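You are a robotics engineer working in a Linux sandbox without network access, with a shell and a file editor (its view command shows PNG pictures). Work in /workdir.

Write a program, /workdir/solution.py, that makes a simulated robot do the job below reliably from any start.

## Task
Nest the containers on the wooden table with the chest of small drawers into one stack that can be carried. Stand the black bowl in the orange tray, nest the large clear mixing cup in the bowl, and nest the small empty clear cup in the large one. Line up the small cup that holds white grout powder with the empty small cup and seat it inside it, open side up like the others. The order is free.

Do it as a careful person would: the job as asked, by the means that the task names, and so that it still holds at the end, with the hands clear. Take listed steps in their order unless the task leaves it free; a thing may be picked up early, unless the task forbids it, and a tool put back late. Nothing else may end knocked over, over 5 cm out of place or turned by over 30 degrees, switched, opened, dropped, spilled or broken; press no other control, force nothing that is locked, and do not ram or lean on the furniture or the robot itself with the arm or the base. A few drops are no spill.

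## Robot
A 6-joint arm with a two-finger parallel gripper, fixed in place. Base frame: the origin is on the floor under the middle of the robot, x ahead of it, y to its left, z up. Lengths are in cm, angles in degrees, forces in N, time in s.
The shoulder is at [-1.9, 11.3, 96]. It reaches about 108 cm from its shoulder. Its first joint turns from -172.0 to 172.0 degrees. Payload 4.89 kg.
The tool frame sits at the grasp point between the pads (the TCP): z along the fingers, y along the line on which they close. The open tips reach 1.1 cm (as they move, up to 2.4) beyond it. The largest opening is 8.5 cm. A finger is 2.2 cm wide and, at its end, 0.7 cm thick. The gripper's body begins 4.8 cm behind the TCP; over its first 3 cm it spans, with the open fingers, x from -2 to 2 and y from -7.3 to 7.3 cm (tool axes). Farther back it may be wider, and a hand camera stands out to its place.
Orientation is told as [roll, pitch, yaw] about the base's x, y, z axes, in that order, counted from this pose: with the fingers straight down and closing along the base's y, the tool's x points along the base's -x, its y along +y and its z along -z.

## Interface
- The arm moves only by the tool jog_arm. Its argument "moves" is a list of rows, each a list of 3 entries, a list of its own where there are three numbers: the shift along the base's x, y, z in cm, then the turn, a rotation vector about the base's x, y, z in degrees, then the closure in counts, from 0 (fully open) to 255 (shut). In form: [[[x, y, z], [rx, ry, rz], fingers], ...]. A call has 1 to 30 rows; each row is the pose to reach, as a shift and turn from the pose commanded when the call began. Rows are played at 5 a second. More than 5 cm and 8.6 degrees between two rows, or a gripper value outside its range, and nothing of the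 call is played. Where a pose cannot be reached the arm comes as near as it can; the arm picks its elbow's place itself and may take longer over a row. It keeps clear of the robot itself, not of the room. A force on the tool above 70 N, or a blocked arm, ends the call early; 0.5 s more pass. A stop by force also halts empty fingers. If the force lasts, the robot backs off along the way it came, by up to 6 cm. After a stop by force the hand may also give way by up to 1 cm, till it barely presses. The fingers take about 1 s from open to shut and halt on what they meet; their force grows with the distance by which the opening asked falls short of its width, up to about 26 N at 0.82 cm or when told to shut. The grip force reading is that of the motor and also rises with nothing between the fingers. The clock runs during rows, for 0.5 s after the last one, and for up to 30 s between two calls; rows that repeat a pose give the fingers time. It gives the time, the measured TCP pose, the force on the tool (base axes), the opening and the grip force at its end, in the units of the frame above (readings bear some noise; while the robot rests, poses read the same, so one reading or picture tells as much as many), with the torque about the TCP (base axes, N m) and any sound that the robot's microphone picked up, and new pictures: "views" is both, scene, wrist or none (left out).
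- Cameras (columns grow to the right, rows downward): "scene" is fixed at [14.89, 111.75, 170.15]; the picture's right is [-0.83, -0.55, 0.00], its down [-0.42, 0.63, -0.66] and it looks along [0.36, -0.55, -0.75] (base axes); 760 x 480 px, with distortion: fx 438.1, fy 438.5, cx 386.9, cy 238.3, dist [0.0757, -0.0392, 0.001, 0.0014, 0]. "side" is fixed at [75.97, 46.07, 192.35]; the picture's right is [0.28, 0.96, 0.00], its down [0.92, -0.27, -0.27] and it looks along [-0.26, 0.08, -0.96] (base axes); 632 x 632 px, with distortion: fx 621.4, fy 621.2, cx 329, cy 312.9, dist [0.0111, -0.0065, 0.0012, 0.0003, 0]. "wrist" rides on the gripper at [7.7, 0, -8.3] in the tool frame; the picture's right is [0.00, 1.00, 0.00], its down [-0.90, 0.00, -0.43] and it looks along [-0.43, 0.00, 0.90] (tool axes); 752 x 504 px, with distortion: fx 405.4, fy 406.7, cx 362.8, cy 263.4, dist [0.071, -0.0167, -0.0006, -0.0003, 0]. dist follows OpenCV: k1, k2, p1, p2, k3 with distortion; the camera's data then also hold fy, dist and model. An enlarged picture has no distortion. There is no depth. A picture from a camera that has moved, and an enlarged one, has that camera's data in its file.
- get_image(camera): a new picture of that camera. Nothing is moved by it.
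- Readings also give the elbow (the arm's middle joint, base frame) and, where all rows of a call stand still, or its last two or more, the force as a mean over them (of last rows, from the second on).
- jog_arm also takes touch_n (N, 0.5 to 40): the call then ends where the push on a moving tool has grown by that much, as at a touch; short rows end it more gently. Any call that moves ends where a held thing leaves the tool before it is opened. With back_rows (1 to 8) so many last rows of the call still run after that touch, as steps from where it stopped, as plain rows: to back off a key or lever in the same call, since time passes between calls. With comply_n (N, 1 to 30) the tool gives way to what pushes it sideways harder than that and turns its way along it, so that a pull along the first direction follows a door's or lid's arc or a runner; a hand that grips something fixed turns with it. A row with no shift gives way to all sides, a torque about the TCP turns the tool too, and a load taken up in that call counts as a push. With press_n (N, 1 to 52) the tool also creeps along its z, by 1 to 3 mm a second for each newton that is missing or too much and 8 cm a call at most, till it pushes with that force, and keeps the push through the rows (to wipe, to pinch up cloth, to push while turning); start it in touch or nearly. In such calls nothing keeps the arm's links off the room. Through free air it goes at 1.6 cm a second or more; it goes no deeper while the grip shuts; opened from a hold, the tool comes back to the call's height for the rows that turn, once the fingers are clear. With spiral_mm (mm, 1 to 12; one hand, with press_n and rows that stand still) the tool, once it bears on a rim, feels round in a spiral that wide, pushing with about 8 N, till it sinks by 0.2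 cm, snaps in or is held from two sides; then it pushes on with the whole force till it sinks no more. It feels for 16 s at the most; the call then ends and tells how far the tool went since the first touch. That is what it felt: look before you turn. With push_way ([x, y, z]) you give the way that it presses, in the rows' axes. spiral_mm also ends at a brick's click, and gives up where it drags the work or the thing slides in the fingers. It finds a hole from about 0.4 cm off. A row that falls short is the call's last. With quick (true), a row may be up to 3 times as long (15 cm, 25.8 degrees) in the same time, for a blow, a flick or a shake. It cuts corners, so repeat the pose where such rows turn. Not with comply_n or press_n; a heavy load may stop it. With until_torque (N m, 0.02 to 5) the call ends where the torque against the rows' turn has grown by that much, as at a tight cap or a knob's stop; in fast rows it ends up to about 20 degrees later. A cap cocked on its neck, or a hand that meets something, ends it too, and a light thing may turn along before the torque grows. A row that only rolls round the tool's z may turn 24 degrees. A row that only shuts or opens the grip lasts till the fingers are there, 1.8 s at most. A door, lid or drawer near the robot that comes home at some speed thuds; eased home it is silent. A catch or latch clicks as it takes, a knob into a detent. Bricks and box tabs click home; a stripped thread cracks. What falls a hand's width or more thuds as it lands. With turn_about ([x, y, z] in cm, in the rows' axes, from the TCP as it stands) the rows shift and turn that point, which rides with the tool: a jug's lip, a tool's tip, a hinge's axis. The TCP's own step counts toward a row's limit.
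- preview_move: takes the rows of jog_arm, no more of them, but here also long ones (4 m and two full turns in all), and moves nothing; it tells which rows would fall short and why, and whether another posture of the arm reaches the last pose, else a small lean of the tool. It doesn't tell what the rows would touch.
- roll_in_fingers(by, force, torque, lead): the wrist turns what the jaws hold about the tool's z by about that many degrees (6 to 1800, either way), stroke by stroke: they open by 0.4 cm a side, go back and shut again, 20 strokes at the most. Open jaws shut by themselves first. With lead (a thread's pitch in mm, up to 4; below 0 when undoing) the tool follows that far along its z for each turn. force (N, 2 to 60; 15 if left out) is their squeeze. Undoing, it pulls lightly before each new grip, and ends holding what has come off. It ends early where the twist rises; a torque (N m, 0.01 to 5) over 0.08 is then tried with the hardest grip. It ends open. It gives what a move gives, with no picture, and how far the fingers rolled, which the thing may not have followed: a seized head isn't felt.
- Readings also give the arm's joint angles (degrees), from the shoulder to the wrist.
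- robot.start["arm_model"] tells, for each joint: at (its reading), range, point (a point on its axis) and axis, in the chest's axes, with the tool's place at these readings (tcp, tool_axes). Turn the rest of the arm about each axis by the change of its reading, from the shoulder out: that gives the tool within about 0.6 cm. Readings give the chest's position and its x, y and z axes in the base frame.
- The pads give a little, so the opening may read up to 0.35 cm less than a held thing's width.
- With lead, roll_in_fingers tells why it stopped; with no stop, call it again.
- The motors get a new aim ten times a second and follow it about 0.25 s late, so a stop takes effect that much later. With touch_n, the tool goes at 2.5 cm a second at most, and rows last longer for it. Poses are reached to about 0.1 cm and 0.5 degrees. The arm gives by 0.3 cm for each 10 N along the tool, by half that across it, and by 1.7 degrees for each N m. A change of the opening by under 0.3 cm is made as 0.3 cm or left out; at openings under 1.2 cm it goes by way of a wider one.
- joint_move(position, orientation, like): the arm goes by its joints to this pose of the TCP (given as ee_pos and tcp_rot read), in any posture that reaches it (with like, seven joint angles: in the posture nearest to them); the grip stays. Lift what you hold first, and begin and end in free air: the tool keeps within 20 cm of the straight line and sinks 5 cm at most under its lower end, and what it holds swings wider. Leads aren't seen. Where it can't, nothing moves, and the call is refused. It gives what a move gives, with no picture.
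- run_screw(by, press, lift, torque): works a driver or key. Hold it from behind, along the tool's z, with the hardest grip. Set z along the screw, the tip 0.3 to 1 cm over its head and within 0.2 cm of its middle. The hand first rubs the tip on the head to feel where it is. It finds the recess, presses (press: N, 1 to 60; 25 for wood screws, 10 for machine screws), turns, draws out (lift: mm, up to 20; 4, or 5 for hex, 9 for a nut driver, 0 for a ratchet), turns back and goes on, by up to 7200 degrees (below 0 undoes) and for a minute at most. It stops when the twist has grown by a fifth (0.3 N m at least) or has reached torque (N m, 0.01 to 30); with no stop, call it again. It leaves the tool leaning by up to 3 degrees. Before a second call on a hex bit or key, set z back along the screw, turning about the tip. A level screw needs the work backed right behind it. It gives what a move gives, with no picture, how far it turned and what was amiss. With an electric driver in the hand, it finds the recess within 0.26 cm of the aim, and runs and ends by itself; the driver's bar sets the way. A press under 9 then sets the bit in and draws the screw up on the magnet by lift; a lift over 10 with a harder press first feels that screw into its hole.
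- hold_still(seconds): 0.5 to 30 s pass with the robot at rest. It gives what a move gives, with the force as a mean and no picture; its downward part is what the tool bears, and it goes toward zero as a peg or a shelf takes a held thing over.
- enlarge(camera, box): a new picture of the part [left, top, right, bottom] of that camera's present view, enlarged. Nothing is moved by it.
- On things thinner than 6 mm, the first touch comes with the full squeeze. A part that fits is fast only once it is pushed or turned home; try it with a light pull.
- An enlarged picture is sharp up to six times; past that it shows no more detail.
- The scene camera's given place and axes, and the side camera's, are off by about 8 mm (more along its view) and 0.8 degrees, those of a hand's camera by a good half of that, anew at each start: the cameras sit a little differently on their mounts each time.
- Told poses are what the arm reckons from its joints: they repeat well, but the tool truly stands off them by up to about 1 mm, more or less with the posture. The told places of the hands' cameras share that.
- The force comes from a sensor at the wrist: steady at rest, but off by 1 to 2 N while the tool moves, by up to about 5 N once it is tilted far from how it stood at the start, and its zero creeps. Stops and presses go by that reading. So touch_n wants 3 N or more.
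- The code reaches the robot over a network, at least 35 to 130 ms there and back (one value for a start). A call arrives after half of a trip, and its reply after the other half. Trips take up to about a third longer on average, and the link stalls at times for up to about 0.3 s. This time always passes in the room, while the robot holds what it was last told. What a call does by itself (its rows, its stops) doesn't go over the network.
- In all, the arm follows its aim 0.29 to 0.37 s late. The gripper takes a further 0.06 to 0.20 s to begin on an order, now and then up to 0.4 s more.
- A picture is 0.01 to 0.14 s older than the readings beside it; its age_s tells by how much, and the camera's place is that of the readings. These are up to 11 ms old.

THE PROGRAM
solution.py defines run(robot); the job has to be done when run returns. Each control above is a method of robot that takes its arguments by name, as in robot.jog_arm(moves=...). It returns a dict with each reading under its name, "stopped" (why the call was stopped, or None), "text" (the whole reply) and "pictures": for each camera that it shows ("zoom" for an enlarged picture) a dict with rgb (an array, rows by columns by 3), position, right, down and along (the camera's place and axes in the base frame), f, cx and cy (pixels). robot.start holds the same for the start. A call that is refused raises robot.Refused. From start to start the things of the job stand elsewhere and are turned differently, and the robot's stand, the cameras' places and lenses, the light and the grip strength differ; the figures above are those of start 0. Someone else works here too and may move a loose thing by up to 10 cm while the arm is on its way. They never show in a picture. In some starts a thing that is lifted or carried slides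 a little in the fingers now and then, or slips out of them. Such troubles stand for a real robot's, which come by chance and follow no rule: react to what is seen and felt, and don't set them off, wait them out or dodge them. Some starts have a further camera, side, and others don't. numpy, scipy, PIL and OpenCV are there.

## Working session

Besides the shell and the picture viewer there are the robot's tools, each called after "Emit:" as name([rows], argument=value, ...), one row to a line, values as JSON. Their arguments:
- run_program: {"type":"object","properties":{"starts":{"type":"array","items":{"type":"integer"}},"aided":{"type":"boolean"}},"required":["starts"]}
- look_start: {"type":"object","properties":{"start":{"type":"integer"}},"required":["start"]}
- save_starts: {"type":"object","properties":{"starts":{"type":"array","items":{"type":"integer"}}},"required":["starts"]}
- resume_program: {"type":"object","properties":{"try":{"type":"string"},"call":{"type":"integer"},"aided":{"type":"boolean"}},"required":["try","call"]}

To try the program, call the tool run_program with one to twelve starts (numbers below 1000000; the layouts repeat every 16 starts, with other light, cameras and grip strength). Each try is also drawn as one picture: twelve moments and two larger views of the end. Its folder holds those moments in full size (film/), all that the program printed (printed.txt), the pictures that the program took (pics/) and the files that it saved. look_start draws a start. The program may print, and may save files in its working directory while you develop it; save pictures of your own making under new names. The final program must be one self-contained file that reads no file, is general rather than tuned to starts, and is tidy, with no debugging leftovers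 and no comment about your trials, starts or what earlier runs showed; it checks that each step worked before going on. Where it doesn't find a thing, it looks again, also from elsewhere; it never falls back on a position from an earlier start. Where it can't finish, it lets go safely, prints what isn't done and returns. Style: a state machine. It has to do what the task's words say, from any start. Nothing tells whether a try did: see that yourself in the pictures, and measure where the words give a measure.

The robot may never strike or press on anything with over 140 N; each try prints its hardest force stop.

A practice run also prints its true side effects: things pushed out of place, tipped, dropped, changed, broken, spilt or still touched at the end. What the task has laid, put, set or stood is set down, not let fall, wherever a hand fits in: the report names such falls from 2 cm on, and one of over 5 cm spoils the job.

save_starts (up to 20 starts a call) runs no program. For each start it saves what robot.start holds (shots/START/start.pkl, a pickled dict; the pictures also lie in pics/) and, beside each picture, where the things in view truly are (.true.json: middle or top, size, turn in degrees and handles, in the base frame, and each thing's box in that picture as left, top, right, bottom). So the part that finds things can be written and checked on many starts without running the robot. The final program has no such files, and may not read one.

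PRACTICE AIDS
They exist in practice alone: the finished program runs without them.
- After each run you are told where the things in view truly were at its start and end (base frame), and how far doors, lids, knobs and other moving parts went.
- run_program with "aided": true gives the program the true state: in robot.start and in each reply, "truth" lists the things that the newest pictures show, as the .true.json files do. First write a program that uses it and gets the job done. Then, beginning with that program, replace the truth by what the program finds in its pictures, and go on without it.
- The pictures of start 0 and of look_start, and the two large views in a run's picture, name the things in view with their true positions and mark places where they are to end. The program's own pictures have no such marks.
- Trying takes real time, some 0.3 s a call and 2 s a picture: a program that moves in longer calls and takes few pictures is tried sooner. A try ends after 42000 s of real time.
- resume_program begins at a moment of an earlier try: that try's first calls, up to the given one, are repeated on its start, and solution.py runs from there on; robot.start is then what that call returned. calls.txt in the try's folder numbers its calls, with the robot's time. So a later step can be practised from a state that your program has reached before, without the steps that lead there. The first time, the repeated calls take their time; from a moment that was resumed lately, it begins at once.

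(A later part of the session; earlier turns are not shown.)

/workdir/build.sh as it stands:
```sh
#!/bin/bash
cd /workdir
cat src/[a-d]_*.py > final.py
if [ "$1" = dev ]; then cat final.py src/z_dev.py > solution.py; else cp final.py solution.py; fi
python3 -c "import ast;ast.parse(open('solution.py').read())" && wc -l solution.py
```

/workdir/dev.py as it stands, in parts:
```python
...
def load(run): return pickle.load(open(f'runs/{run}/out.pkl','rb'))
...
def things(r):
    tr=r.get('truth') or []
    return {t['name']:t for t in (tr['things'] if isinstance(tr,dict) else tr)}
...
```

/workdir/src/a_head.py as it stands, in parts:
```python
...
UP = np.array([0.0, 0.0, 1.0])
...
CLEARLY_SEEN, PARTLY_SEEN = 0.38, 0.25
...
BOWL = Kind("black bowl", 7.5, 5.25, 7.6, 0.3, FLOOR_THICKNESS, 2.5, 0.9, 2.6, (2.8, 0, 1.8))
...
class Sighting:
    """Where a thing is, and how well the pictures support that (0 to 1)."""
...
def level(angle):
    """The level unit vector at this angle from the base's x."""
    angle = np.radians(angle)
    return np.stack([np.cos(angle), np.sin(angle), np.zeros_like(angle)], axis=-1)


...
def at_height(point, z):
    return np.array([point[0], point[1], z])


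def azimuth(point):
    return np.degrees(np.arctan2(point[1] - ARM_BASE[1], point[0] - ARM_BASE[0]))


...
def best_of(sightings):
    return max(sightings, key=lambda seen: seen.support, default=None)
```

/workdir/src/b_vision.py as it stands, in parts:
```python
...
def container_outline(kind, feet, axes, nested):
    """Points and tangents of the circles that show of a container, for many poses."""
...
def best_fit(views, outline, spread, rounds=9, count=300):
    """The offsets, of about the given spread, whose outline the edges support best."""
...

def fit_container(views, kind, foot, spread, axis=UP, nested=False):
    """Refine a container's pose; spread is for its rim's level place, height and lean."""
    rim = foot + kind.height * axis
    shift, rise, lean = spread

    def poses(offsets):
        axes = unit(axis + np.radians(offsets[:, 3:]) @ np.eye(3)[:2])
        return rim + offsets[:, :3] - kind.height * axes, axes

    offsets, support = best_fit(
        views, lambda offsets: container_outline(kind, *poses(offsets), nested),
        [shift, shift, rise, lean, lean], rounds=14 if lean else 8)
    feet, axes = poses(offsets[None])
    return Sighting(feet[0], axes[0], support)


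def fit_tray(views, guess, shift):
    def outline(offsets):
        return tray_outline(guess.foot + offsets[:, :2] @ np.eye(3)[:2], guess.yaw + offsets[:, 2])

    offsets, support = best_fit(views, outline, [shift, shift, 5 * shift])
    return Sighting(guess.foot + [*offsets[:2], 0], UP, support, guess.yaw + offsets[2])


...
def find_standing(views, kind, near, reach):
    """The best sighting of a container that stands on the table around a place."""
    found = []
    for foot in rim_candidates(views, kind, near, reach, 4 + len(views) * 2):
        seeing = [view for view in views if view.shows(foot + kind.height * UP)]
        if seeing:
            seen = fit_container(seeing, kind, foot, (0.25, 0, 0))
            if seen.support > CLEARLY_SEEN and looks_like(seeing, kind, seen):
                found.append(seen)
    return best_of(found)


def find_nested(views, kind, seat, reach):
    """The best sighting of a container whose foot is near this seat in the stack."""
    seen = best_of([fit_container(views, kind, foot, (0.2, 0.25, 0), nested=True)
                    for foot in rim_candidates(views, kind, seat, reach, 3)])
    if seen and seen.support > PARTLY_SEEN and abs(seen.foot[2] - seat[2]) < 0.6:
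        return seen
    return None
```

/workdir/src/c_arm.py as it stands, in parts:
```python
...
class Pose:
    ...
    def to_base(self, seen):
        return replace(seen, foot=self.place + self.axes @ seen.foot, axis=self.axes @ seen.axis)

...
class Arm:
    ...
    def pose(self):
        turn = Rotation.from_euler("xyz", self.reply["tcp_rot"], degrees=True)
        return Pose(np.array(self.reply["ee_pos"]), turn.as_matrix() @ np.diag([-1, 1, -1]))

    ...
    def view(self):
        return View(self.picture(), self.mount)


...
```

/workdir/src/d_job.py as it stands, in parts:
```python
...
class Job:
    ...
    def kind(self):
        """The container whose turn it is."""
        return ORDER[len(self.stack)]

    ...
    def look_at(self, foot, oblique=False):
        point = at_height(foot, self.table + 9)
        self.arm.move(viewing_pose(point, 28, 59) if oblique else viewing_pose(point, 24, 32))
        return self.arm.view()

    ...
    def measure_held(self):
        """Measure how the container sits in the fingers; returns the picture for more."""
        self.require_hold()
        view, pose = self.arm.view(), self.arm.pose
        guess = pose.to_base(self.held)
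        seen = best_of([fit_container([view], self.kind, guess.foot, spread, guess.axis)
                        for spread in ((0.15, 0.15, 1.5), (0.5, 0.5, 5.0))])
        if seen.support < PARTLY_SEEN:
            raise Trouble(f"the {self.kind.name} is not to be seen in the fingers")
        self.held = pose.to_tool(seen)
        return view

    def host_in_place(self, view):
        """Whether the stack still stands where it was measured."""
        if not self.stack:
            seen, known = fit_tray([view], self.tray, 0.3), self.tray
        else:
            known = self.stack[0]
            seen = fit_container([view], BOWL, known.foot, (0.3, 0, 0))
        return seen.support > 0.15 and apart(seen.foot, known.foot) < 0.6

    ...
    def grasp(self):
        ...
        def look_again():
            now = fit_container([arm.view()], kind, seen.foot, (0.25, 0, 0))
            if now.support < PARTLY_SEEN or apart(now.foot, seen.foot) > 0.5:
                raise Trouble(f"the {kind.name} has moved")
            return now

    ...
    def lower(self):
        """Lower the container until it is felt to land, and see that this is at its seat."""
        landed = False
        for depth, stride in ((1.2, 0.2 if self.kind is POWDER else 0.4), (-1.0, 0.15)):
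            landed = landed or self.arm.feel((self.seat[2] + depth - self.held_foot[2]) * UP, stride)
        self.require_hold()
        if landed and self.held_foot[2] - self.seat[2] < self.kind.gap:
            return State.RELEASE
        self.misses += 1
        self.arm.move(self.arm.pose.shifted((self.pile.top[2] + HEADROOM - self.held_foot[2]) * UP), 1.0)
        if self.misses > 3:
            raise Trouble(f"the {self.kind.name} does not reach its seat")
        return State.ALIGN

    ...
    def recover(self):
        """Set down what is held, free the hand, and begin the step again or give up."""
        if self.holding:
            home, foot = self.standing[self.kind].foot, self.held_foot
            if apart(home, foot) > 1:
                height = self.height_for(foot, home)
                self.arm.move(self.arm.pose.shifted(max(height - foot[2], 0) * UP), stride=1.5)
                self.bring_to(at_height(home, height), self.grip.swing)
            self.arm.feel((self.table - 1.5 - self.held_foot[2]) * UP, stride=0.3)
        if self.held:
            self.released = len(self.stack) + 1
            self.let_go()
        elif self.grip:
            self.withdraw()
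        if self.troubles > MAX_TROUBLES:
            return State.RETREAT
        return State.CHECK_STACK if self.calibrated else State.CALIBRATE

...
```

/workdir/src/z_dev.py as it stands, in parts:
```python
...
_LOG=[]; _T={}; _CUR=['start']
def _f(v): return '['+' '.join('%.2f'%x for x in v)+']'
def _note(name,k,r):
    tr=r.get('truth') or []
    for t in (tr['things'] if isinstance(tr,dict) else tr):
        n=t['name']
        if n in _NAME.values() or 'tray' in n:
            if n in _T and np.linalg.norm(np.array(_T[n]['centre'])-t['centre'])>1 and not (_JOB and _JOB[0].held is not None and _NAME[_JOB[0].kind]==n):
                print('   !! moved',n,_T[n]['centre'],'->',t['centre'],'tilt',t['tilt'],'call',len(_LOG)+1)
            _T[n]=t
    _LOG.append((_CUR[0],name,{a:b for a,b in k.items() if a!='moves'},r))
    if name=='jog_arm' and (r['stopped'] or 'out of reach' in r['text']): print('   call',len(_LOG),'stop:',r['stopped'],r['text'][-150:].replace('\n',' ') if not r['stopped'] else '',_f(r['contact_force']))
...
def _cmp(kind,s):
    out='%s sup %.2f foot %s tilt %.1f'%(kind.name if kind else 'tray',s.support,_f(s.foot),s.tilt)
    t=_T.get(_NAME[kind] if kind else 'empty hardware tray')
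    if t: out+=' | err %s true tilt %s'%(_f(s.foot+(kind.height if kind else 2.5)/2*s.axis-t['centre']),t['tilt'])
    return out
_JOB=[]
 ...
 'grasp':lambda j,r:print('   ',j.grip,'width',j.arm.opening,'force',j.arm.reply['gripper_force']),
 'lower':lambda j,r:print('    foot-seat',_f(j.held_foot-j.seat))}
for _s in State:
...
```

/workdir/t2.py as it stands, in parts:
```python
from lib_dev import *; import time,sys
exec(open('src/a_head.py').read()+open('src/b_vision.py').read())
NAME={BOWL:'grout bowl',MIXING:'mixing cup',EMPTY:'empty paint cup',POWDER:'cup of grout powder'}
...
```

View /tmp/m.png

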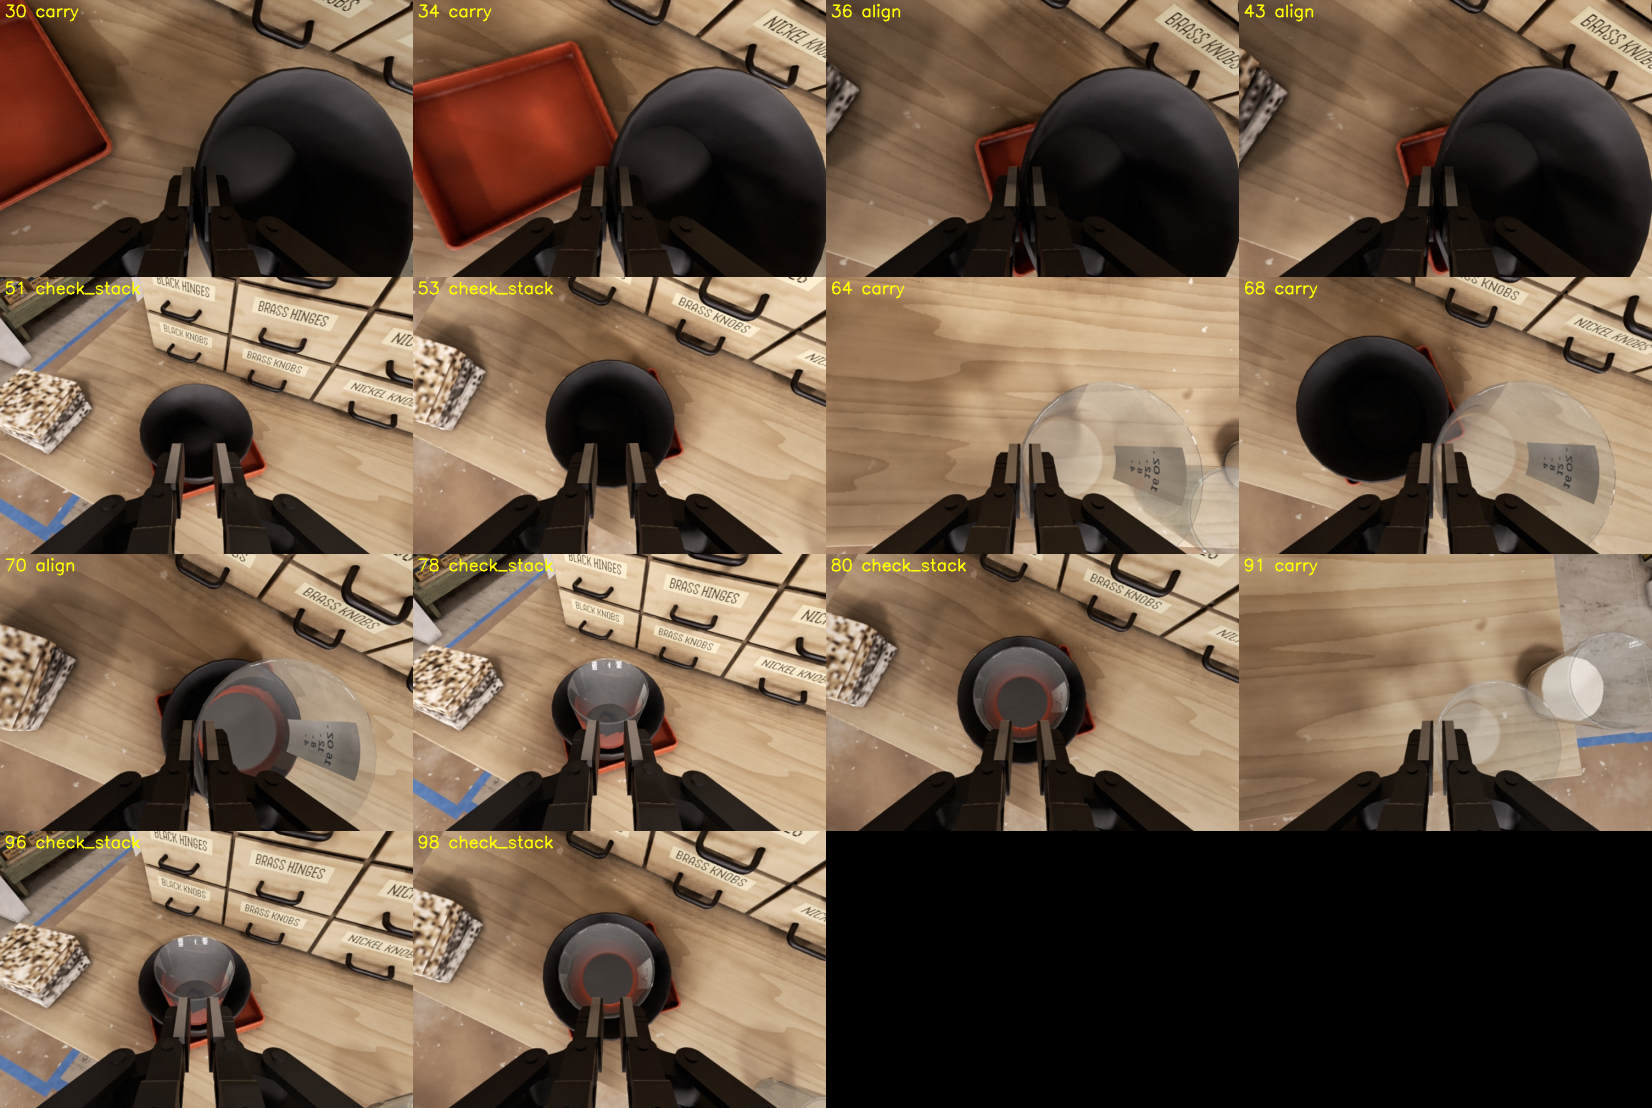

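```bash
cd /workdir && python3 - <<'EOF'
import re
s=open('src/b_vision.py').read()
old=s[s.index('def fit_container('):s.index('def fit_tray(')]
new='''def fit_upright(views, kind, foot, shift, rise=0.0, nested=False):
    """Refine the place of an upright container, known to about this shift and rise."""
    def outline(offsets):
        return container_outline(kind, foot + offsets, np.tile(UP, (len(offsets), 1)), nested)

    offsets, support = best_fit(views, outline, [shift, shift, rise])
    return Sighting(foot + offsets, UP, support)


def fit_held(view, kind, guess, hand, slide, swing):
    """Refine the pose of a held container, which can slide along the pads and swing in them."""
    closing = hand.axes[:, 1]
    rim = guess.foot + kind.height * guess.axis
    pivot = rim + closing * ((hand.place - rim) @ closing)

    def poses(offsets):
        turns = Rotation.from_rotvec(offsets[:, 3:] @ np.eye(3)[:2], degrees=True)
        feet = pivot + offsets[:, :3] @ hand.axes.T + turns.apply(guess.foot - pivot)
        return feet, turns.apply(guess.axis)

    offsets, support = best_fit([view], lambda offsets: container_outline(kind, *poses(offsets), False),
                                [slide, 0.08, slide, swing, swing], rounds=14)
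    feet, axes = poses(offsets[None])
    return Sighting(feet[0], axes[0], support)


'''
s=s.replace(old,new)
s=s.replace("fit_container(seeing, kind, foot, (0.25, 0, 0))","fit_upright(seeing, kind, foot, 0.25)")
s=s.replace("fit_container(views, kind, foot, (0.2, 0.25, 0), nested=True)","fit_upright(views, kind, foot, 0.2, 0.25, nested=True)")
s=s.replace("seen.support > PARTLY_SEEN and abs","seen.support > 0.5 and abs")
open('src/b_vision.py','w').write(s)

s=open('src/d_job.py').read()
s=s.replace('''        seen = best_of([fit_container([view], self.kind, guess.foot, spread, guess.axis)
                        for spread in ((0.15, 0.15, 1.5), (0.5, 0.5, 5.0))])''','''        seen = best_of([fit_held(view, self.kind, guess, pose, slide, swing)
                        for slide, swing in ((0.15, 1.5), (0.5, 5.0))])''')
s=s.replace("fit_container([view], BOWL, known.foot, (0.3, 0, 0))","fit_upright([view], BOWL, known.foot, 0.3)")
s=s.replace("fit_container([arm.view()], kind, seen.foot, (0.25, 0, 0))","fit_upright([arm.view()], kind, seen.foot, 0.25)")
s=s.replace('''        point = at_height(foot, self.table + 9)
''','''        point = at_height(foot, self.table + 9) - 1.5 * level(azimuth(foot))
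        self.arm.closure = 0
''')
s=s.replace("(-1.0, 0.15)","(-1.8, 0.15)")
s=s.replace('''        if self.held:
            self.released = len(self.stack) + 1
''','''        if self.held:
            self.standing[self.kind] = Sighting(at_height(self.held_foot, self.table), UP, 0.0)
            self.released = len(self.stack) + 1
''')
open('src/d_job.py','w').write(s)
s=open('src/z_dev.py').read()
s=s.replace('fit_container','fit_upright')
s=s.replace("""'lower':lambda j,r:print('    foot-seat',_f(j.held_foot-j.seat))""","""'lower':lambda j,r:print('    ->',r.name,'foot-seat',_f(j.held_foot-j.seat),_cmp(j.kind,j.arm.pose.to_base(j.held)))""")
s=s.replace("_LOG.append((_CUR[0],name,{a:b for a,b in k.items() if a!='moves'},r))","""j=_JOB[0]; r['_job']=dict(n=len(j.stack),held=j.held and (j.held.foot,j.held.axis),table=j.table)
    _LOG.append((_CUR[0],name,{a:b for a,b in k.items() if a!='moves'},r))""")
open('src/z_dev.py','w').write(s)
EOF
./build.sh dev
```

```text
999 solution.py
```

Emit:
run_program(starts=[0,1,2,13], aided=true)

```text
start 0: the program ran to its end; ended at 264 s after 134 calls; force stops 0; side effects: none; picture: runs/008_start0/film.png
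truly, at the start (base frame, cm): grout bowl middle [57.7, 72.7, 91.8], turned 138.0 degrees; empty hardware tray middle [41.4, 88.2, 89.2], turned 178.0 degrees; mixing cup middle [64.4, 59.0, 93.0], turned 45.0 degrees; empty paint cup middle [70.5, 48.0, 92.0], turned 76.0 degrees; cup of grout powder middle [80.1, 42.9, 92.0], turned -45.0 degrees
truly, at the end (base frame, cm): grout bowl middle [41.0, 88.2, 92.2], turned 155.0 degrees; empty hardware tray middle [41.6, 88.1, 89.2], turned 178.0 degrees; mixing cup middle [40.6, 89.0, 93.8], turned 71.0 degrees; empty paint cup middle [41.1, 89.1, 93.2], turned 101.0 degrees; cup of grout powder middle [41.1, 89.1, 97.4], turned -6.0 degrees
truly, parts that move: old hardware drawer slides from 0 (shut) to 160 (open) mm: 0 at the start, 0 to 0 on the way, 0 at the end; tees drawer slides from 0 (shut) to 160 (open) mm: 0 at the start, 0 to 0 on the way, 0 at the end; braces drawer slides from 0 (shut) to 160 (open) mm: 0 at the start, 0 to 0 on the way, 0 at the end; red nuts drawer slides from 0 (shut) to 160 (open) mm: 0 at the start, 0 to 0 on the way, 0 at the end; brass hinges drawer slides from 0 (shut) to 160 (open) mm: 0 at the start, 0 to 0 on the way, 0 at the end; dowels drawer slides from 0 (shut) to 160 (open) mm: 0 at the start, 0 to 0 on the way, 0 at the end; crimp rings drawer slides from 0 (shut) to 160 (open) mm: 0 at the start, 0 to 0 on the way, 0 at the end; black hinges drawer slides from 0 (shut) to 160 (open) mm: 0 at the start, 0 to 0 on the way, 0 at the end
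 0.0 | err [-0.04 0.04 -0.01] true tilt 0
LOCATE  (call 100, t=191)
    cup of powder sup 0.70 foot [79.98 43.01 87.99] tilt 0.0 | err [-0.12 0.11 -0.01] true tilt 0
GRASP  (call 102, t=197)
    Grip(side=0, tilt=30, swing=3, final_swing=3) width 7.2 force 17.6
CARRY  (call 109, t=208)
    held cup of powder sup 0.47 foot [80.05 43.06 90.58] tilt 0.9 | err [-0.01 0.12 -0.42] true tilt 0 in tool [-3.75 -0.05 6.98] w 7.2
    held cup of powder sup 0.47 foot [47.38 81.52 100.39] tilt 0.2 | err [-0.12 0.04 -0.31] true tilt 1 in tool [-3.77 -0.03 6.95] w 7.2
    host True black bowl sup 0.50 foot [40.91 88.20 88.36] tilt 0.0 | err [-0.09 -0.00 -0.04] true tilt 0
ALIGN  (call 115, t=221)
    held cup of powder sup 0.67 foot [41.16 88.66 100.13] tilt 8.5 | err [-0.03 0.13 -0.62] true tilt 1 in tool [-4.25 0.05 6.86] w 7.2
    host True black bowl sup 0.63 foot [40.97 88.22 88.36] tilt 0.0 | err [-0.03 0.02 -0.04] true tilt 0
LOWER  (call 119, t=227)
   call 120 stop: stopped in row 24: the force on the tool changed by as much as was asked; the commanded pose now lies on the row's line, as far along as the tool got  [0.70 -2.00 -1.70]
    -> ALIGN foot-seat [0.03 0.03 6.85] cup of powder sup 0.67 foot [41.20 89.07 100.34] tilt 0.3 | err [-0.02 0.27 -0.56] true tilt 9
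ALIGN  (call 121, t=235)
    held cup of powder sup 0.63 foot [41.46 89.34 100.78] tilt 8.5 | err [0.01 0.00 -0.16] true tilt 9 in tool [-3.64 0.25 6.71] w 7.2
    host True black bowl sup 0.59 foot [40.93 88.37 88.36] tilt 0.0 | err [-0.07 0.17 -0.04] true tilt 0
LOWER  (call 125, t=240)
   call 127 stop: stopped in row 14: the force on the tool changed by as much as was asked; the commanded pose now lies on the row's line, as far along as the tool got  [-0.40 -1.40 0.40]
    -> RELEASE foot-seat [-0.00 0.01 -0.17] cup of powder sup 0.63 foot [41.16 89.05 93.32] tilt 0.3 | err [0.04 -0.04 -0.18] true tilt 1
RELEASE  (call 127, t=250)
CHECK_STACK  (call 129, t=255)
    tray sup 0.53 foot [41.32 88.29 87.99] tilt 0.0 | err [-0.28 0.19 0.04] true tilt 0
    black bowl sup 0.78 foot [40.94 88.21 88.37] tilt 0.0 | err [-0.06 0.01 -0.03] true tilt 0
    large cup sup 0.68 foot [40.50 89.06 88.88] tilt 0.0 | err [-0.10 0.06 0.08] true tilt 0
    small empty cup sup 0.55 foot [40.99 89.17 89.24] tilt 0.0 | err [-0.11 0.07 0.04] true tilt 0
    cup of powder sup 0.63 foot [41.05 89.18 93.36] tilt 0.0 | err [-0.05 0.08 -0.04] true tilt 0
RETREAT  (call 133, t=260)
Done: all containers are nested in one stack.

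start 1: the program ran to its end; ended at 380 s after 186 calls; force stops 0; side effects: cup tipped; picture: runs/008_start1/film.png
truly, at the start (base frame, cm): grout bowl middle [47.7, 74.8, 91.8], turned -64.0 degrees; empty hardware tray middle [37.7, 92.2, 89.2], turned -42.0 degrees; mixing cup middle [65.2, 59.8, 93.0], turned -75.0 degrees; empty paint cup middle [72.3, 49.7, 92.0], turned -45.0 degrees; cup of grout powder middle [80.1, 43.0, 92.0], turned -45.0 degrees
truly, at the end (base frame, cm): grout bowl middle [37.6, 92.2, 92.2], turned -54.0 degrees; empty hardware tray middle [37.7, 92.1, 89.2], turned -42.0 degrees; mixing cup middle [44.3, 73.6, 92.5], turned -93.0 degrees; empty paint cup middle [72.3, 49.7, 92.0], turned -45.0 degrees; cup of grout powder middle [80.1, 43.0, 92.0], turned -45.0 degrees
truly, parts that move: old hardware drawer slides from 0 (shut) to 160 (open) mm: 0 at the start, 0 to 0 on the way, 0 at the end; tees drawer slides from 0 (shut) to 160 (open) mm: 0 at the start, 0 to 0 on the way, 0 at the end; yellow nuts drawer slides from 0 (shut) to 160 (open) mm: 0 at the start, 0 to 0 on the way, 0 at the end; braces drawer slides from 0 (shut) to 160 (open) mm: 0 at the start, 0 to 0 on the way, 0 at the end; dowels drawer slides from 0 (shut) to 160 (open) mm: 0 at the start, 0 to 0 on the way, 0 at the end; red nuts drawer slides from 0 (shut) to 160 (open) mm: 0 at the start, 0 to 0 on the way, 0 at the end; crimp rings drawer slides from 0 (shut) to 160 (open) mm: 0 at the start, 0 to 0 on the way, 0 at the end; brass hinges drawer slides from 0 (shut) to 160 (open) mm: 0 at the start, 0 to 0 on the way, 0 at the end
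oot [37.65 92.22 88.59] tilt 0.0 | err [0.05 0.02 0.19] true tilt 0
LOCATE  (call 123, t=242)
SURVEY  (call 123, t=242)
survey: the large cup is not to be seen standing on the table
RECOVER  (call 133, t=258)
CHECK_STACK  (call 133, t=258)
    tray sup 0.55 foot [37.81 92.20 88.11] tilt 0.0 | err [0.11 0.10 0.16] true tilt 0
    black bowl sup 0.78 foot [37.65 92.24 88.57] tilt 0.0 | err [0.05 0.04 0.17] true tilt 0
LOCATE  (call 137, t=273)
SURVEY  (call 137, t=273)
   call 138 stop: None llow a turn about the tool's z of: [10.0, -330.0] chest position: [0.01, -0.01, 95.99] chest axes: [[1.0, 0.0, 0.0], [0.0, 1.0, 0.0], [0.0, 0.0, 1.0]] [-0.30 1.50 -1.30]
survey: the arm fell short of a pose
RECOVER  (call 138, t=277)
CHECK_STACK  (call 138, t=277)
    tray sup 0.56 foot [37.60 92.39 88.11] tilt 0.0 | err [-0.10 0.29 0.16] true tilt 0
    black bowl sup 0.77 foot [37.68 92.25 88.56] tilt 0.0 | err [0.08 0.05 0.16] true tilt 0
LOCATE  (call 142, t=284)
SURVEY  (call 142, t=284)
survey: the large cup is not to be seen standing on the table
RECOVER  (call 152, t=299)
CHECK_STACK  (call 152, t=299)
    tray sup 0.55 foot [37.60 92.08 88.11] tilt 0.0 | err [-0.10 -0.02 0.16] true tilt 0
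    black bowl sup 0.77 foot [37.68 92.25 88.58] tilt 0.0 | err [0.08 0.05 0.18] true tilt 0
LOCATE  (call 156, t=315)
SURVEY  (call 156, t=315)
survey: the large cup is not to be seen standing on the table
RECOVER  (call 166, t=330)
CHECK_STACK  (call 166, t=330)
    tray sup 0.56 foot [37.59 92.37 88.11] tilt 0.0 | err [-0.11 0.27 0.16] true tilt 0
    black bowl sup 0.78 foot [37.65 92.21 88.56] tilt 0.0 | err [0.05 0.01 0.16] true tilt 0
LOCATE  (call 170, t=346)
SURVEY  (call 170, t=346)
   call 171 stop: None  allow a turn about the tool's z of: [10.0, -330.0] chest position: [0.01, 0.0, 95.99] chest axes: [[1.0, 0.0, 0.0], [0.0, 1.0, 0.0], [0.0, 0.0, 1.0]] [-0.10 1.50 -1.20]
survey: the arm fell short of a pose
RECOVER  (call 171, t=350)
CHECK_STACK  (call 171, t=350)
    tray sup 0.56 foot [37.80 92.26 88.11] tilt 0.0 | err [0.10 0.16 0.16] true tilt 0
    black bowl sup 0.78 foot [37.67 92.24 88.58] tilt 0.0 | err [0.07 0.04 0.18] true tilt 0
LOCATE  (call 175, t=356)
SURVEY  (call 175, t=356)
survey: the large cup is not to be seen standing on the table
RECOVER  (call 185, t=372)
RETREAT  (call 185, t=372)
Not done: the large cup is not in the black bowl.
Not done: the small empty cup is not in the large cup.
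Not done: the cup of powder is not in the small empty cup.

start 2: the program ran to its end; ended at 271 s after 139 calls; force stops 0; side effects: none; picture: runs/008_start2/film.png
truly, at the start (base frame, cm): grout bowl middle [56.1, 66.0, 91.8], turned -45.0 degrees; empty hardware tray middle [36.1, 85.3, 89.2], turned -110.0 degrees; mixing cup middle [64.6, 53.7, 93.0], turned -123.0 degrees; empty paint cup middle [75.9, 46.2, 92.0], turned -45.0 degrees; cup of grout powder middle [83.6, 39.4, 92.0], turned -45.0 degrees
truly, at the end (base frame, cm): grout bowl middle [35.8, 85.2, 92.2], turned -27.0 degrees; empty hardware tray middle [36.1, 85.4, 89.2], turned -110.0 degrees; mixing cup middle [36.1, 85.5, 93.8], turned -97.0 degrees; empty paint cup middle [36.4, 85.6, 93.2], turned -10.0 degrees; cup of grout powder middle [36.4, 85.6, 97.5], turned -2.0 degrees
truly, parts that move: yellow nuts drawer slides from 0 (shut) to 160 (open) mm: 0 at the start, 0 to 0 on the way, 0 at the end; old hardware drawer slides from 0 (shut) to 160 (open) mm: 0 at the start, 0 to 0 on the way, 0 at the end; elbows drawer slides from 0 (shut) to 160 (open) mm: 0 at the start, 0 to 0 on the way, 0 at the end; tees drawer slides from 0 (shut) to 160 (open) mm: 0 at the start, 0 to 0 on the way, 0 at the end; dowels drawer slides from 0 (shut) to 160 (open) mm: 0 at the start, 0 to 0 on the way, 0 at the end; braces drawer slides from 0 (shut) to 160 (open) mm: 0 at the start, 0 to 0 on the way, 0 at the end; crimp rings drawer slides from 0 (shut) to 160 (open) mm: 0 at the start, 0 to 0 on the way, 0 at the end; red nuts drawer slides from 0 (shut) to 160 (open) mm: 0 at the start, 0 to 0 on the way, 0 at the end
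ed pose now lies on the row's line, as far along as the tool got  [0.00 -0.10 0.30]
    -> RELEASE foot-seat [-0.03 -0.05 0.31] small empty cup sup 0.46 foot [36.23 85.43 89.59] tilt 0.2 | err [-0.06 -0.06 -0.01] true tilt 1
RELEASE  (call 105, t=201)
CHECK_STACK  (call 107, t=206)
    tray sup 0.42 foot [36.15 85.56 87.96] tilt 0.0 | err [0.05 0.16 0.01] true tilt 0
    black bowl sup 0.78 foot [35.81 85.28 88.37] tilt 0.0 | err [0.01 0.08 -0.03] true tilt 0
    large cup sup 0.77 foot [36.08 85.48 88.84] tilt 0.0 | err [-0.02 -0.02 0.04] true tilt 0
    small empty cup sup 0.71 foot [36.49 85.55 89.23] tilt 0.0 | err [-0.01 0.05 0.03] true tilt 0
LOCATE  (call 111, t=210)
    cup of powder sup 0.71 foot [83.60 39.39 87.96] tilt 0.0 | err [-0.00 -0.01 -0.04] true tilt 0
GRASP  (call 113, t=217)
    Grip(side=0, tilt=30, swing=3, final_swing=3) width 7.24 force 19.1
CARRY  (call 120, t=228)
    held cup of powder sup 0.40 foot [83.66 39.39 90.55] tilt 0.3 | err [-0.02 -0.00 -0.35] true tilt 0 in tool [-3.76 -0.03 6.98] w 7.24
    held cup of powder sup 0.42 foot [43.33 78.65 100.26] tilt 0.8 | err [-0.04 0.00 -0.44] true tilt 0 in tool [-3.88 0.01 7.00] w 7.24
    host True black bowl sup 0.46 foot [35.80 85.22 88.37] tilt 0.0 | err [0.00 0.02 -0.03] true tilt 0
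ALIGN  (call 126, t=242)
    held cup of powder sup 0.48 foot [36.54 85.67 100.38] tilt 0.8 | err [0.01 0.02 -0.42] true tilt 1 in tool [-3.81 0.08 7.00] w 7.24
    host True black bowl sup 0.53 foot [35.90 85.27 88.37] tilt 0.0 | err [0.10 0.07 -0.03] true tilt 0
LOWER  (call 130, t=248)
   call 132 stop: stopped in row 15: the force on the tool changed by as much as was asked; the commanded pose now lies on the row's line, as far along as the tool got  [0.40 0.60 0.50]
    -> RELEASE foot-seat [0.02 0.03 -0.41] cup of powder sup 0.48 foot [36.51 85.57 93.12] tilt 0.2 | err [0.00 -0.02 -0.38] true tilt 0
RELEASE  (call 132, t=258)
CHECK_STACK  (call 134, t=262)
    tray sup 0.42 foot [36.22 85.70 87.96] tilt 0.0 | err [0.12 0.30 0.01] true tilt 0
    black bowl sup 0.75 foot [35.81 85.28 88.38] tilt 0.0 | err [0.01 0.08 -0.02] true tilt 0
    large cup sup 0.73 foot [36.09 85.48 88.89] tilt 0.0 | err [-0.01 -0.02 0.09] true tilt 0
    small empty cup sup 0.59 foot [36.37 85.53 89.38] tilt 0.0 | err [-0.03 -0.07 0.18] true tilt 0
    cup of powder sup 0.66 foot [36.46 85.60 93.49] tilt 0.0 | err [0.06 -0.00 -0.01] true tilt 0
RETREAT  (call 138, t=267)
Done: all containers are nested in one stack.

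start 13: the program ran to its end; ended at 252 s after 137 calls; force stops 0; side effects: none; picture: runs/008_start13/film.png
truly, at the start (base frame, cm): grout bowl middle [61.0, 70.9, 91.8], turned -172.0 degrees; empty hardware tray middle [37.7, 84.2, 89.2], turned 177.0 degrees; mixing cup middle [71.6, 58.0, 93.0], turned 46.0 degrees; empty paint cup middle [78.1, 48.5, 92.0], turned -113.0 degrees; cup of grout powder middle [83.6, 39.4, 92.0], turned -45.0 degrees
truly, at the end (base frame, cm): grout bowl middle [37.7, 84.3, 92.2], turned -158.0 degrees; empty hardware tray middle [37.7, 84.2, 89.2], turned 177.0 degrees; mixing cup middle [37.3, 84.4, 93.8], turned 73.0 degrees; empty paint cup middle [37.9, 84.5, 93.2], turned -82.0 degrees; cup of grout powder middle [37.9, 84.4, 97.5], turned -4.0 degrees
truly, parts that move: old hardware drawer slides from 0 (shut) to 160 (open) mm: 0 at the start, 0 to 0 on the way, 0 at the end; yellow nuts drawer slides from 0 (shut) to 160 (open) mm: 0 at the start, 0 to 0 on the way, 0 at the end; tees drawer slides from 0 (shut) to 160 (open) mm: 0 at the start, 0 to 0 on the way, 0 at the end; elbows drawer slides from 0 (shut) to 160 (open) mm: 0 at the start, 0 to 0 on the way, 0 at the end; braces drawer slides from 0 (shut) to 160 (open) mm: 0 at the start, 0 to 0 on the way, 0 at the end; dowels drawer slides from 0 (shut) to 160 (open) mm: 0 at the start, 0 to 0 on the way, 0 at the end; red nuts drawer slides from 0 (shut) to 160 (open) mm: 0 at the start, 0 to 0 on the way, 0 at the end; crimp rings drawer slides from 0 (shut) to 160 (open) mm: 0 at the start, 0 to 0 on the way, 0 at the end
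 now lies on the row's line, as far along as the tool got  [0.40 -1.00 0.80]
    -> RELEASE foot-seat [-0.05 -0.04 0.34] small empty cup sup 0.50 foot [38.07 84.46 89.63] tilt 0.1 | err [-0.12 0.06 0.13] true tilt 2
RELEASE  (call 103, t=185)
CHECK_STACK  (call 105, t=190)
    tray sup 0.52 foot [37.66 84.38 88.04] tilt 0.0 | err [-0.04 0.18 0.09] true tilt 0
    black bowl sup 0.81 foot [37.65 84.25 88.49] tilt 0.0 | err [-0.05 -0.05 0.09] true tilt 0
    large cup sup 0.77 foot [37.22 84.41 88.90] tilt 0.0 | err [0.02 0.01 0.10] true tilt 0
    small empty cup sup 0.71 foot [37.84 84.48 89.30] tilt 0.0 | err [0.04 -0.02 0.10] true tilt 0
LOCATE  (call 109, t=194)
    cup of powder sup 0.71 foot [83.59 39.37 88.04] tilt 0.0 | err [-0.01 -0.03 0.04] true tilt 0
GRASP  (call 111, t=200)
    Grip(side=0, tilt=30, swing=3, final_swing=3) width 7.18 force 26.2
CARRY  (call 118, t=210)
    held cup of powder sup 0.42 foot [83.67 39.40 90.80] tilt 0.4 | err [-0.01 -0.02 -0.20] true tilt 0 in tool [-3.68 -0.03 6.80] w 7.18
    held cup of powder sup 0.43 foot [44.62 78.11 100.69] tilt 4.2 | err [-0.03 -0.08 -0.22] true tilt 3 in tool [-3.17 -0.27 6.75] w 7.14
    host True black bowl sup 0.48 foot [37.71 84.23 88.49] tilt 0.0 | err [0.01 -0.07 0.09] true tilt 0
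ALIGN  (call 124, t=224)
    held cup of powder sup 0.49 foot [37.90 84.44 100.28] tilt 2.1 | err [-0.01 -0.01 -0.32] true tilt 2 in tool [-3.32 -0.26 6.81] w 7.14
    host True black bowl sup 0.60 foot [37.69 84.28 88.49] tilt 0.0 | err [-0.01 -0.02 0.09] true tilt 0
LOWER  (call 128, t=229)
   call 130 stop: stopped in row 15: the force on the tool changed by as much as was asked; the commanded pose now lies on the row's line, as far along as the tool got  [-0.10 -1.10 0.50]
    -> RELEASE foot-seat [0.00 -0.06 -0.50] cup of powder sup 0.49 foot [37.85 84.43 93.10] tilt 0.2 | err [-0.04 0.03 -0.40] true tilt 1
RELEASE  (call 130, t=239)
CHECK_STACK  (call 132, t=243)
    tray sup 0.54 foot [37.64 84.37 88.04] tilt 0.0 | err [-0.06 0.17 0.09] true tilt 0
    black bowl sup 0.77 foot [37.68 84.27 88.47] tilt 0.0 | err [-0.02 -0.03 0.07] true tilt 0
    large cup sup 0.73 foot [37.29 84.39 88.97] tilt 0.0 | err [-0.01 -0.01 0.17] true tilt 0
    small empty cup sup 0.60 foot [37.90 84.45 89.34] tilt 0.0 | err [0.00 -0.05 0.14] true tilt 0
    cup of powder sup 0.68 foot [37.85 84.40 93.52] tilt 0.0 | err [-0.05 -0.00 0.02] true tilt 1
RETREAT  (call 136, t=248)
Done: all containers are nested in one stack.
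```

```bash
cd /workdir && cat > ev.sh <<'EOF'
#!/bin/bash
# events of runs: ./ev.sh 008
for d in runs/$1_start*; do echo "== $d  $(tail -1 $d/printed.txt)"; grep -E "^[a-z_]+:|!!|left the tool|-> ALIGN|stop: None|Error" $d/printed.txt | grep -v "^carry: a move was stopped (stopped in row.*left" | sed 's/the commanded pose.*//' | cut -c1-150 | head -${2:-8}; done
EOF
chmod +x ev.sh; ./ev.sh 008; sed -n 8,48p runs/008_start1/printed.txt | sed 's/the commanded pose.*\[/[/' | cut -c1-170; grep -h "held black\|RELEASE foot" runs/008_*/printed.txt | cut -c1-150
```

```text
== runs/008_start0  Done: all containers are nested in one stack.
    -> ALIGN foot-seat [0.03 0.03 6.85] cup of powder sup 0.67 foot [41.20 89.07 100.34] tilt 0.3 | err [-0.02 0.27 -0.56] true tilt 9
== runs/008_start1  Not done: the cup of powder is not in the small empty cup.
   call 59 stop: stopped in row 6: the held thing left the tool; 
locate: the large cup is no longer where it was
   call 72 stop: None  allow a turn about the tool's z of: [10.0, -330.0] chest position: [0.01, 0.0, 95.99] chest axes: [[1.0, 0.0, 0.0], [0.0, 1.0, 
survey: the arm fell short of a pose
survey: the large cup is not to be seen standing on the table
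survey: the large cup is not to be seen standing on the table
   call 105 stop: None  allow a turn about the tool's z of: [10.0, -330.0] chest position: [0.01, 0.0, 95.99] chest axes: [[1.0, 0.0, 0.0], [0.0, 1.0,
survey: the arm fell short of a pose
== runs/008_start13  Done: all containers are nested in one stack.
   !! moved grout bowl [61.0, 70.9, 91.8] -> [59.4, 79.6, 91.8] tilt 0 call 23
grasp: the black bowl has moved
== runs/008_start2  Done: all containers are nested in one stack.
grasp: the black bowl has moved
    tray sup 0.94 foot [37.70 92.22 88.11] tilt 0.0 | err [-0.00 0.02 0.16] true tilt 0
LOCATE  (call 19, t=44)
    black bowl sup 0.82 foot [47.75 74.84 88.11] tilt 0.0 | err [0.05 0.04 0.11] true tilt 0
GRASP  (call 21, t=47)
    Grip(side=1, tilt=30, swing=3, final_swing=3) width 0.52 force 20.1
CARRY  (call 28, t=58)
    held black bowl sup 0.41 foot [47.86 74.78 90.95] tilt 1.4 | err [0.21 0.05 -0.05] true tilt 1 in tool [-4.05 4.90 7.92] w 0.52
    held black bowl sup 0.51 foot [44.93 81.23 91.65] tilt 5.2 | err [0.07 0.03 -0.07] true tilt 5 in tool [-3.48 4.96 8.72] w 0.41
    host True tray sup 0.76 foot [37.64 92.21 88.11] tilt 0.0 | err [-0.06 0.01 0.16] true tilt 0
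ALIGN  (call 34, t=65)
    held black bowl sup 0.52 foot [37.81 92.26 91.53] tilt 0.7 | err [0.14 0.12 -0.07] true tilt 1 in tool [-3.72 4.89 9.32] w 0.41
    host True tray sup 0.33 foot [37.63 92.37 88.11] tilt 0.0 | err [-0.07 0.17 0.16] true tilt 0
LOWER  (call 38, t=71)
   call 40 stop: stopped in row 13: the force on the tool changed by as much as was asked; [0.70 0.70 0.50]
    -> RELEASE foot-seat [0.03 0.02 -0.14] black bowl sup 0.52 foot [37.73 92.24 88.37] tilt 0.1 | err [0.13 0.05 -0.03] true tilt 0
RELEASE  (call 40, t=76)
CHECK_STACK  (call 42, t=81)
    tray sup 0.57 foot [37.84 92.26 88.11] tilt 0.0 | err [0.14 0.16 0.16] true tilt 0
    black bowl sup 0.78 foot [37.64 92.21 88.55] tilt 0.0 | err [0.04 0.01 0.15] true tilt 0
LOCATE  (call 46, t=86)
    large cup sup 0.67 foot [65.32 59.84 88.11] tilt 0.0 | err [0.12 0.04 0.11] true tilt 0
GRASP  (call 48, t=91)
    Grip(side=1, tilt=30, swing=3, final_swing=3) width 0.63 force 20.7
CARRY  (call 55, t=102)
    held large cup sup 0.45 foot [65.31 59.92 91.31] tilt 0.2 | err [0.03 0.03 0.21] true tilt 1 in tool [-4.59 3.70 9.05] w 0.63
   call 59 stop: stopped in row 6: the held thing left the tool; [0.30 0.20 -1.20]
carry: a move was stopped (stopped in row 6: the held thing left the tool; the commanded pose is now the measured one)
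RECOVER  (call 59, t=109)
CHECK_STACK  (call 61, t=114)
    tray sup 0.56 foot [37.59 92.35 88.11] tilt 0.0 | err [-0.11 0.25 0.16] true tilt 0
    black bowl sup 0.77 foot [37.67 92.24 88.57] tilt 0.0 | err [0.07 0.04 0.17] true tilt 0
LOCATE  (call 65, t=119)
locate: the large cup is no longer where it was
RECOVER  (call 67, t=122)
CHECK_STACK  (call 67, t=122)
    tray sup 0.56 foot [37.23 91.95 88.11] tilt 0.0 | err [-0.47 -0.15 0.16] true tilt 0
    black bowl sup 0.77 foot [37.67 92.25 88.59] tilt 0.0 | err [0.07 0.05 0.19] true tilt 0
LOCATE  (call 71, t=128)
SURVEY  (call 71, t=128)
   call 72 stop: None  allow a turn about the tool's z of: [10.0, -330.0] chest position: [0.01, 0.0, 95.99] chest axes: [[1.0, 0.0, 0.0], [0.0, 1.0, 0.0], [0.0, 0.0, 1.0
survey: the arm fell short of a pose
    held black bowl sup 0.44 foot [57.84 72.74 90.86] tilt 2.0 | err [-0.02 -0.04 -0.24] true tilt 1 in tool [-4.03 4.99 7.92] w 0.63
    held black bowl sup 0.44 foot [51.16 78.81 91.87] tilt 0.6 | err [0.12 0.01 -0.33] true tilt 1 in tool [-4.06 5.08 8.04] w 0.63
    held black bowl sup 0.38 foot [41.71 88.27 91.75] tilt 2.2 | err [0.34 0.09 -0.55] true tilt 1 in tool [-4.16 5.35 8.36] w 0.63
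    -> RELEASE foot-seat [-0.00 -0.01 -0.71] black bowl sup 0.38 foot [41.36 88.26 87.67] tilt 0.3 | err [0.35 0.07 -0.83] true tilt 1
    -> RELEASE foot-seat [0.02 0.04 0.32] large cup sup 0.49 foot [40.97 88.24 89.08] tilt 0.4 | err [-0.26 -0.35 -0.12] true tilt 6
    -> RELEASE foot-seat [-0.01 -0.01 0.23] small empty cup sup 0.50 foot [41.49 89.33 89.44] tilt 0.3 | err [-0.21 0.01 -0.06] true tilt 2
    -> RELEASE foot-seat [-0.00 0.01 -0.17] cup of powder sup 0.63 foot [41.16 89.05 93.32] tilt 0.3 | err [0.04 -0.04 -0.18] true tilt 1
    held black bowl sup 0.41 foot [47.86 74.78 90.95] tilt 1.4 | err [0.21 0.05 -0.05] true tilt 1 in tool [-4.05 4.90 7.92] w 0.52
    held black bowl sup 0.51 foot [44.93 81.23 91.65] tilt 5.2 | err [0.07 0.03 -0.07] true tilt 5 in tool [-3.48 4.96 8.72] w 0.41
    held black bowl sup 0.52 foot [37.81 92.26 91.53] tilt 0.7 | err [0.14 0.12 -0.07] true tilt 1 in tool [-3.72 4.89 9.32] w 0.41
    -> RELEASE foot-seat [0.03 0.02 -0.14] black bowl sup 0.52 foot [37.73 92.24 88.37] tilt 0.1 | err [0.13 0.05 -0.03] true tilt 0
    held black bowl sup 0.31 foot [59.61 79.36 91.21] tilt 2.5 | err [0.08 -0.02 -0.09] true tilt 2 in tool [-3.98 5.06 7.64] w 0.49
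    held black bowl sup 0.31 foot [50.90 81.31 92.11] tilt 1.1 | err [0.04 -0.13 0.01] true tilt 1 in tool [-4.04 5.10 7.52] w 0.49
    held black bowl sup 0.32 foot [37.86 84.35 91.91] tilt 1.2 | err [0.13 -0.02 -0.09] true tilt 2 in tool [-3.97 5.13 7.75] w 0.49
    -> RELEASE foot-seat [0.06 -0.03 -0.10] black bowl sup 0.32 foot [37.81 84.19 88.34] tilt 0.4 | err [0.08 -0.01 -0.16] true tilt 1
    -> RELEASE foot-seat [-0.00 -0.00 0.04] large cup sup 0.50 foot [37.66 84.27 88.86] tilt 0.2 | err [-0.02 -0.13 -0.04] true tilt 1
    -> RELEASE foot-seat [-0.05 -0.04 0.34] small empty cup sup 0.50 foot [38.07 84.46 89.63] tilt 0.1 | err [-0.12 0.06 0.13] true tilt 2
    -> RELEASE foot-seat [0.00 -0.06 -0.50] cup of powder sup 0.49 foot [37.85 84.43 93.10] tilt 0.2 | err [-0.04 0.03 -0.40] true tilt 1
    held black bowl sup 0.30 foot [56.22 66.15 90.57] tilt 0.6 | err [0.21 0.01 -0.23] true tilt 1 in tool [-4.04 4.73 8.19] w 0.6
    held black bowl sup 0.30 foot [45.97 76.17 91.81] tilt 1.6 | err [0.23 0.08 -0.39] true tilt 1 in tool [-3.99 4.79 8.40] w 0.6
    held black bowl sup 0.28 foot [36.37 85.46 91.69] tilt 0.8 | err [0.42 0.13 -0.61] true tilt 1 in tool [-3.96 4.88 8.73] w 0.6
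    -> RELEASE foot-seat [-0.02 0.01 -0.68] black bowl sup 0.28 foot [36.14 85.40 87.68] tilt 0.4 | err [0.32 0.07 -0.92] true tilt 2
    -> RELEASE foot-seat [-0.01 0.15 -0.08] large cup sup 0.38 foot [35.78 85.39 88.72] tilt 0.4 | err [-0.04 -0.04 -0.18] true tilt 1
    -> RELEASE foot-seat [-0.03 -0.05 0.31] small empty cup sup 0.46 foot [36.23 85.43 89.59] tilt 0.2 | err [-0.06 -0.06 -0.01] true tilt 1
    -> RELEASE foot-seat [0.02 0.03 -0.41] cup of powder sup 0.48 foot [36.51 85.57 93.12] tilt 0.2 | err [0.00 -0.02 -0.38] true tilt 0
```

```bash
cd /workdir && python3 - <<'EOF'
from dev import *
D=load('008_start1')
for i,e in enumerate(D['log'][54:68],55):
    r=e[3]; t=things(r).get('mixing cup')
    print(i,e[0],e[1],r.get('time'),r.get('ee_pos'),r.get('tcp_rot'),r.get('grip_width'),t and (t['centre'],t['tilt']))
print(D['log'][71][3]['text'][:900])
D=load('007_start0')
for i,e in enumerate(D['log'][88:96],89):
    r=e[3]; t=things(r).get('empty paint cup')
    print(i,e[0],e[1],r.get('time'),r.get('ee_pos'),r.get('grip_width'),t and (t['centre'],t['tilt']))
EOF
grep -n -B6 -A12 "has moved" runs/008_start2/printed.txt | cut -c1-150;  python3 dev.py 008_start1 55 84
```

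```text
55 grasp jog_arm 102.1 [61.51, 62.59, 98.01] [6.3, 29.8, -129.0] 0.63 ([65.3, 59.9, 93.1], 1)
56 carry jog_arm 104.0 [61.5, 62.64, 101.04] [6.3, 29.8, -129.0] 0.63 ([65.3, 59.9, 96.1], 1)
57 carry get_image None None None None ([65.3, 59.9, 96.1], 1)
58 carry jog_arm 107.7 [49.73, 74.78, 100.83] [6.6, 30.1, -116.9] 0.63 ([54.0, 72.9, 95.9], 1)
59 carry jog_arm 109.2 [49.75, 74.82, 107.33] [6.6, 30.1, -116.9] 0.0 ([44.3, 73.7, 92.5], 84)
60 recover jog_arm 111.1 [49.74, 74.81, 107.36] [6.6, 30.1, -116.9] 1.48 ([44.3, 73.6, 92.5], 84)
61 recover jog_arm 113.8 [49.34, 75.08, 112.49] [6.6, 30.1, -116.9] 1.48 ([44.3, 73.6, 92.5], 84)
62 check_stack jog_arm 116.3 [33.89, 78.96, 109.61] [-0.2, 59.0, -106.2] 8.51 ([44.3, 73.6, 92.5], 84)
63 check_stack get_image None None None None ([44.3, 73.6, 92.5], 84)
64 check_stack jog_arm 118.8 [36.04, 86.19, 109.78] [0.4, 32.1, -105.6] 8.51 ([44.3, 73.6, 92.5], 84)
65 check_stack get_image None None None None ([44.3, 73.6, 92.5], 84)
66 locate jog_arm 122.2 [50.81, 67.53, 109.91] [0.0, 31.9, -120.6] 8.51 ([44.3, 73.6, 92.5], 84)
67 locate get_image None None None None ([44.3, 73.6, 92.5], 84)
68 check_stack jog_arm 125.4 [33.69, 79.1, 109.52] [-0.4, 58.8, -106.1] 8.51 ([44.3, 73.6, 92.5], 84)
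time: 132.1
ee_pos: [13.72, 53.98, 119.42]
tcp_rot: [-0.8, 56.1, -95.3]
contact_force: [0.0, 1.8, -1.2]
ft_torque: [0.0, 0.05, -0.02]
grip_width: 8.51
gripper_force: 0.0
joint angles: [56.8, -15.9, 0.0, 123.6, 160.2, 66.4, 163.4]
elbow: [-1.0, -9.42, 136.88]
out of reach, approached as far as the arm can: row 15 (row 15: the arm would meet the robot's body; short by 1.3 cm and 1.0 degrees)
joints allow a turn about the tool's z of: [10.0, -330.0]
chest position: [0.01, 0.0, 95.99]
chest axes: [[1.0, 0.0, 0.0], [0.0, 1.0, 0.0], [0.0, 0.0, 1.0]]
89 grasp jog_arm 164.8 [67.61, 50.32, 96.73] 0.63 ([70.5, 48.0, 92.1], 2)
90 carry jog_arm 166.9 [67.63, 50.33, 99.69] 0.63 ([70.5, 48.0, 95.1], 2)
91 carry get_image None None None ([70.5, 48.0, 95.1], 2)
92 carry jog_arm 170.8 [52.56, 69.71, 99.82] 0.0 ([57.6, 64.7, 92.3], 3)
93 recover jog_arm 172.6 [52.54, 69.73, 99.81] 1.01 ([57.4, 65.0, 92.0], 0)
94 recover jog_arm 175.2 [52.31, 69.86, 104.19] 1.01 ([57.4, 65.0, 92.0], 0)
95 check_stack jog_arm 177.8 [37.42, 76.36, 109.49] 1.01 ([57.4, 65.0, 92.0], 0)
96 check_stack get_image None None None ([57.4, 65.0, 92.0], 0)
6-    cup of powder sup 0.50 foot [83.63 39.48 87.96] tilt 0.0 | err [0.03 0.08 -0.04] true tilt 0
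7-CHECK_STACK  (call 17, t=27)
8-    tray sup 0.94 foot [36.20 85.39 87.96] tilt 0.0 | err [0.10 0.09 0.01] true tilt 0
9-LOCATE  (call 19, t=42)
10-    black bowl sup 0.83 foot [56.06 65.97 87.96] tilt 0.0 | err [-0.04 -0.03 -0.04] true tilt 0
11-GRASP  (call 21, t=45)
12:grasp: the black bowl has moved
13-RECOVER  (call 27, t=55)
14-CHECK_STACK  (call 28, t=58)
15-    tray sup 0.94 foot [36.16 85.39 87.96] tilt 0.0 | err [0.06 0.09 0.01] true tilt 0
16-LOCATE  (call 30, t=61)
17-    black bowl sup 0.83 foot [56.08 66.00 87.96] tilt 0.0 | err [-0.02 0.00 -0.04] true tilt 0
18-GRASP  (call 32, t=64)
19-    Grip(side=1, tilt=30, swing=3, final_swing=3) width 0.6 force 23.1
20-CARRY  (call 39, t=76)
21-    held black bowl sup 0.30 foot [56.22 66.15 90.57] tilt 0.6 | err [0.21 0.01 -0.23] true tilt 1 in tool [-4.04 4.73 8.19] w 0.6
22-    held black bowl sup 0.30 foot [45.97 76.17 91.81] tilt 1.6 | err [0.23 0.08 -0.39] true tilt 1 in tool [-3.99 4.79 8.40] w 0.6
23-    host True tray sup 0.61 foot [36.08 85.38 87.96] tilt 0.0 | err [-0.02 0.08 0.01] true tilt 0
24-ALIGN  (call 45, t=84)
```

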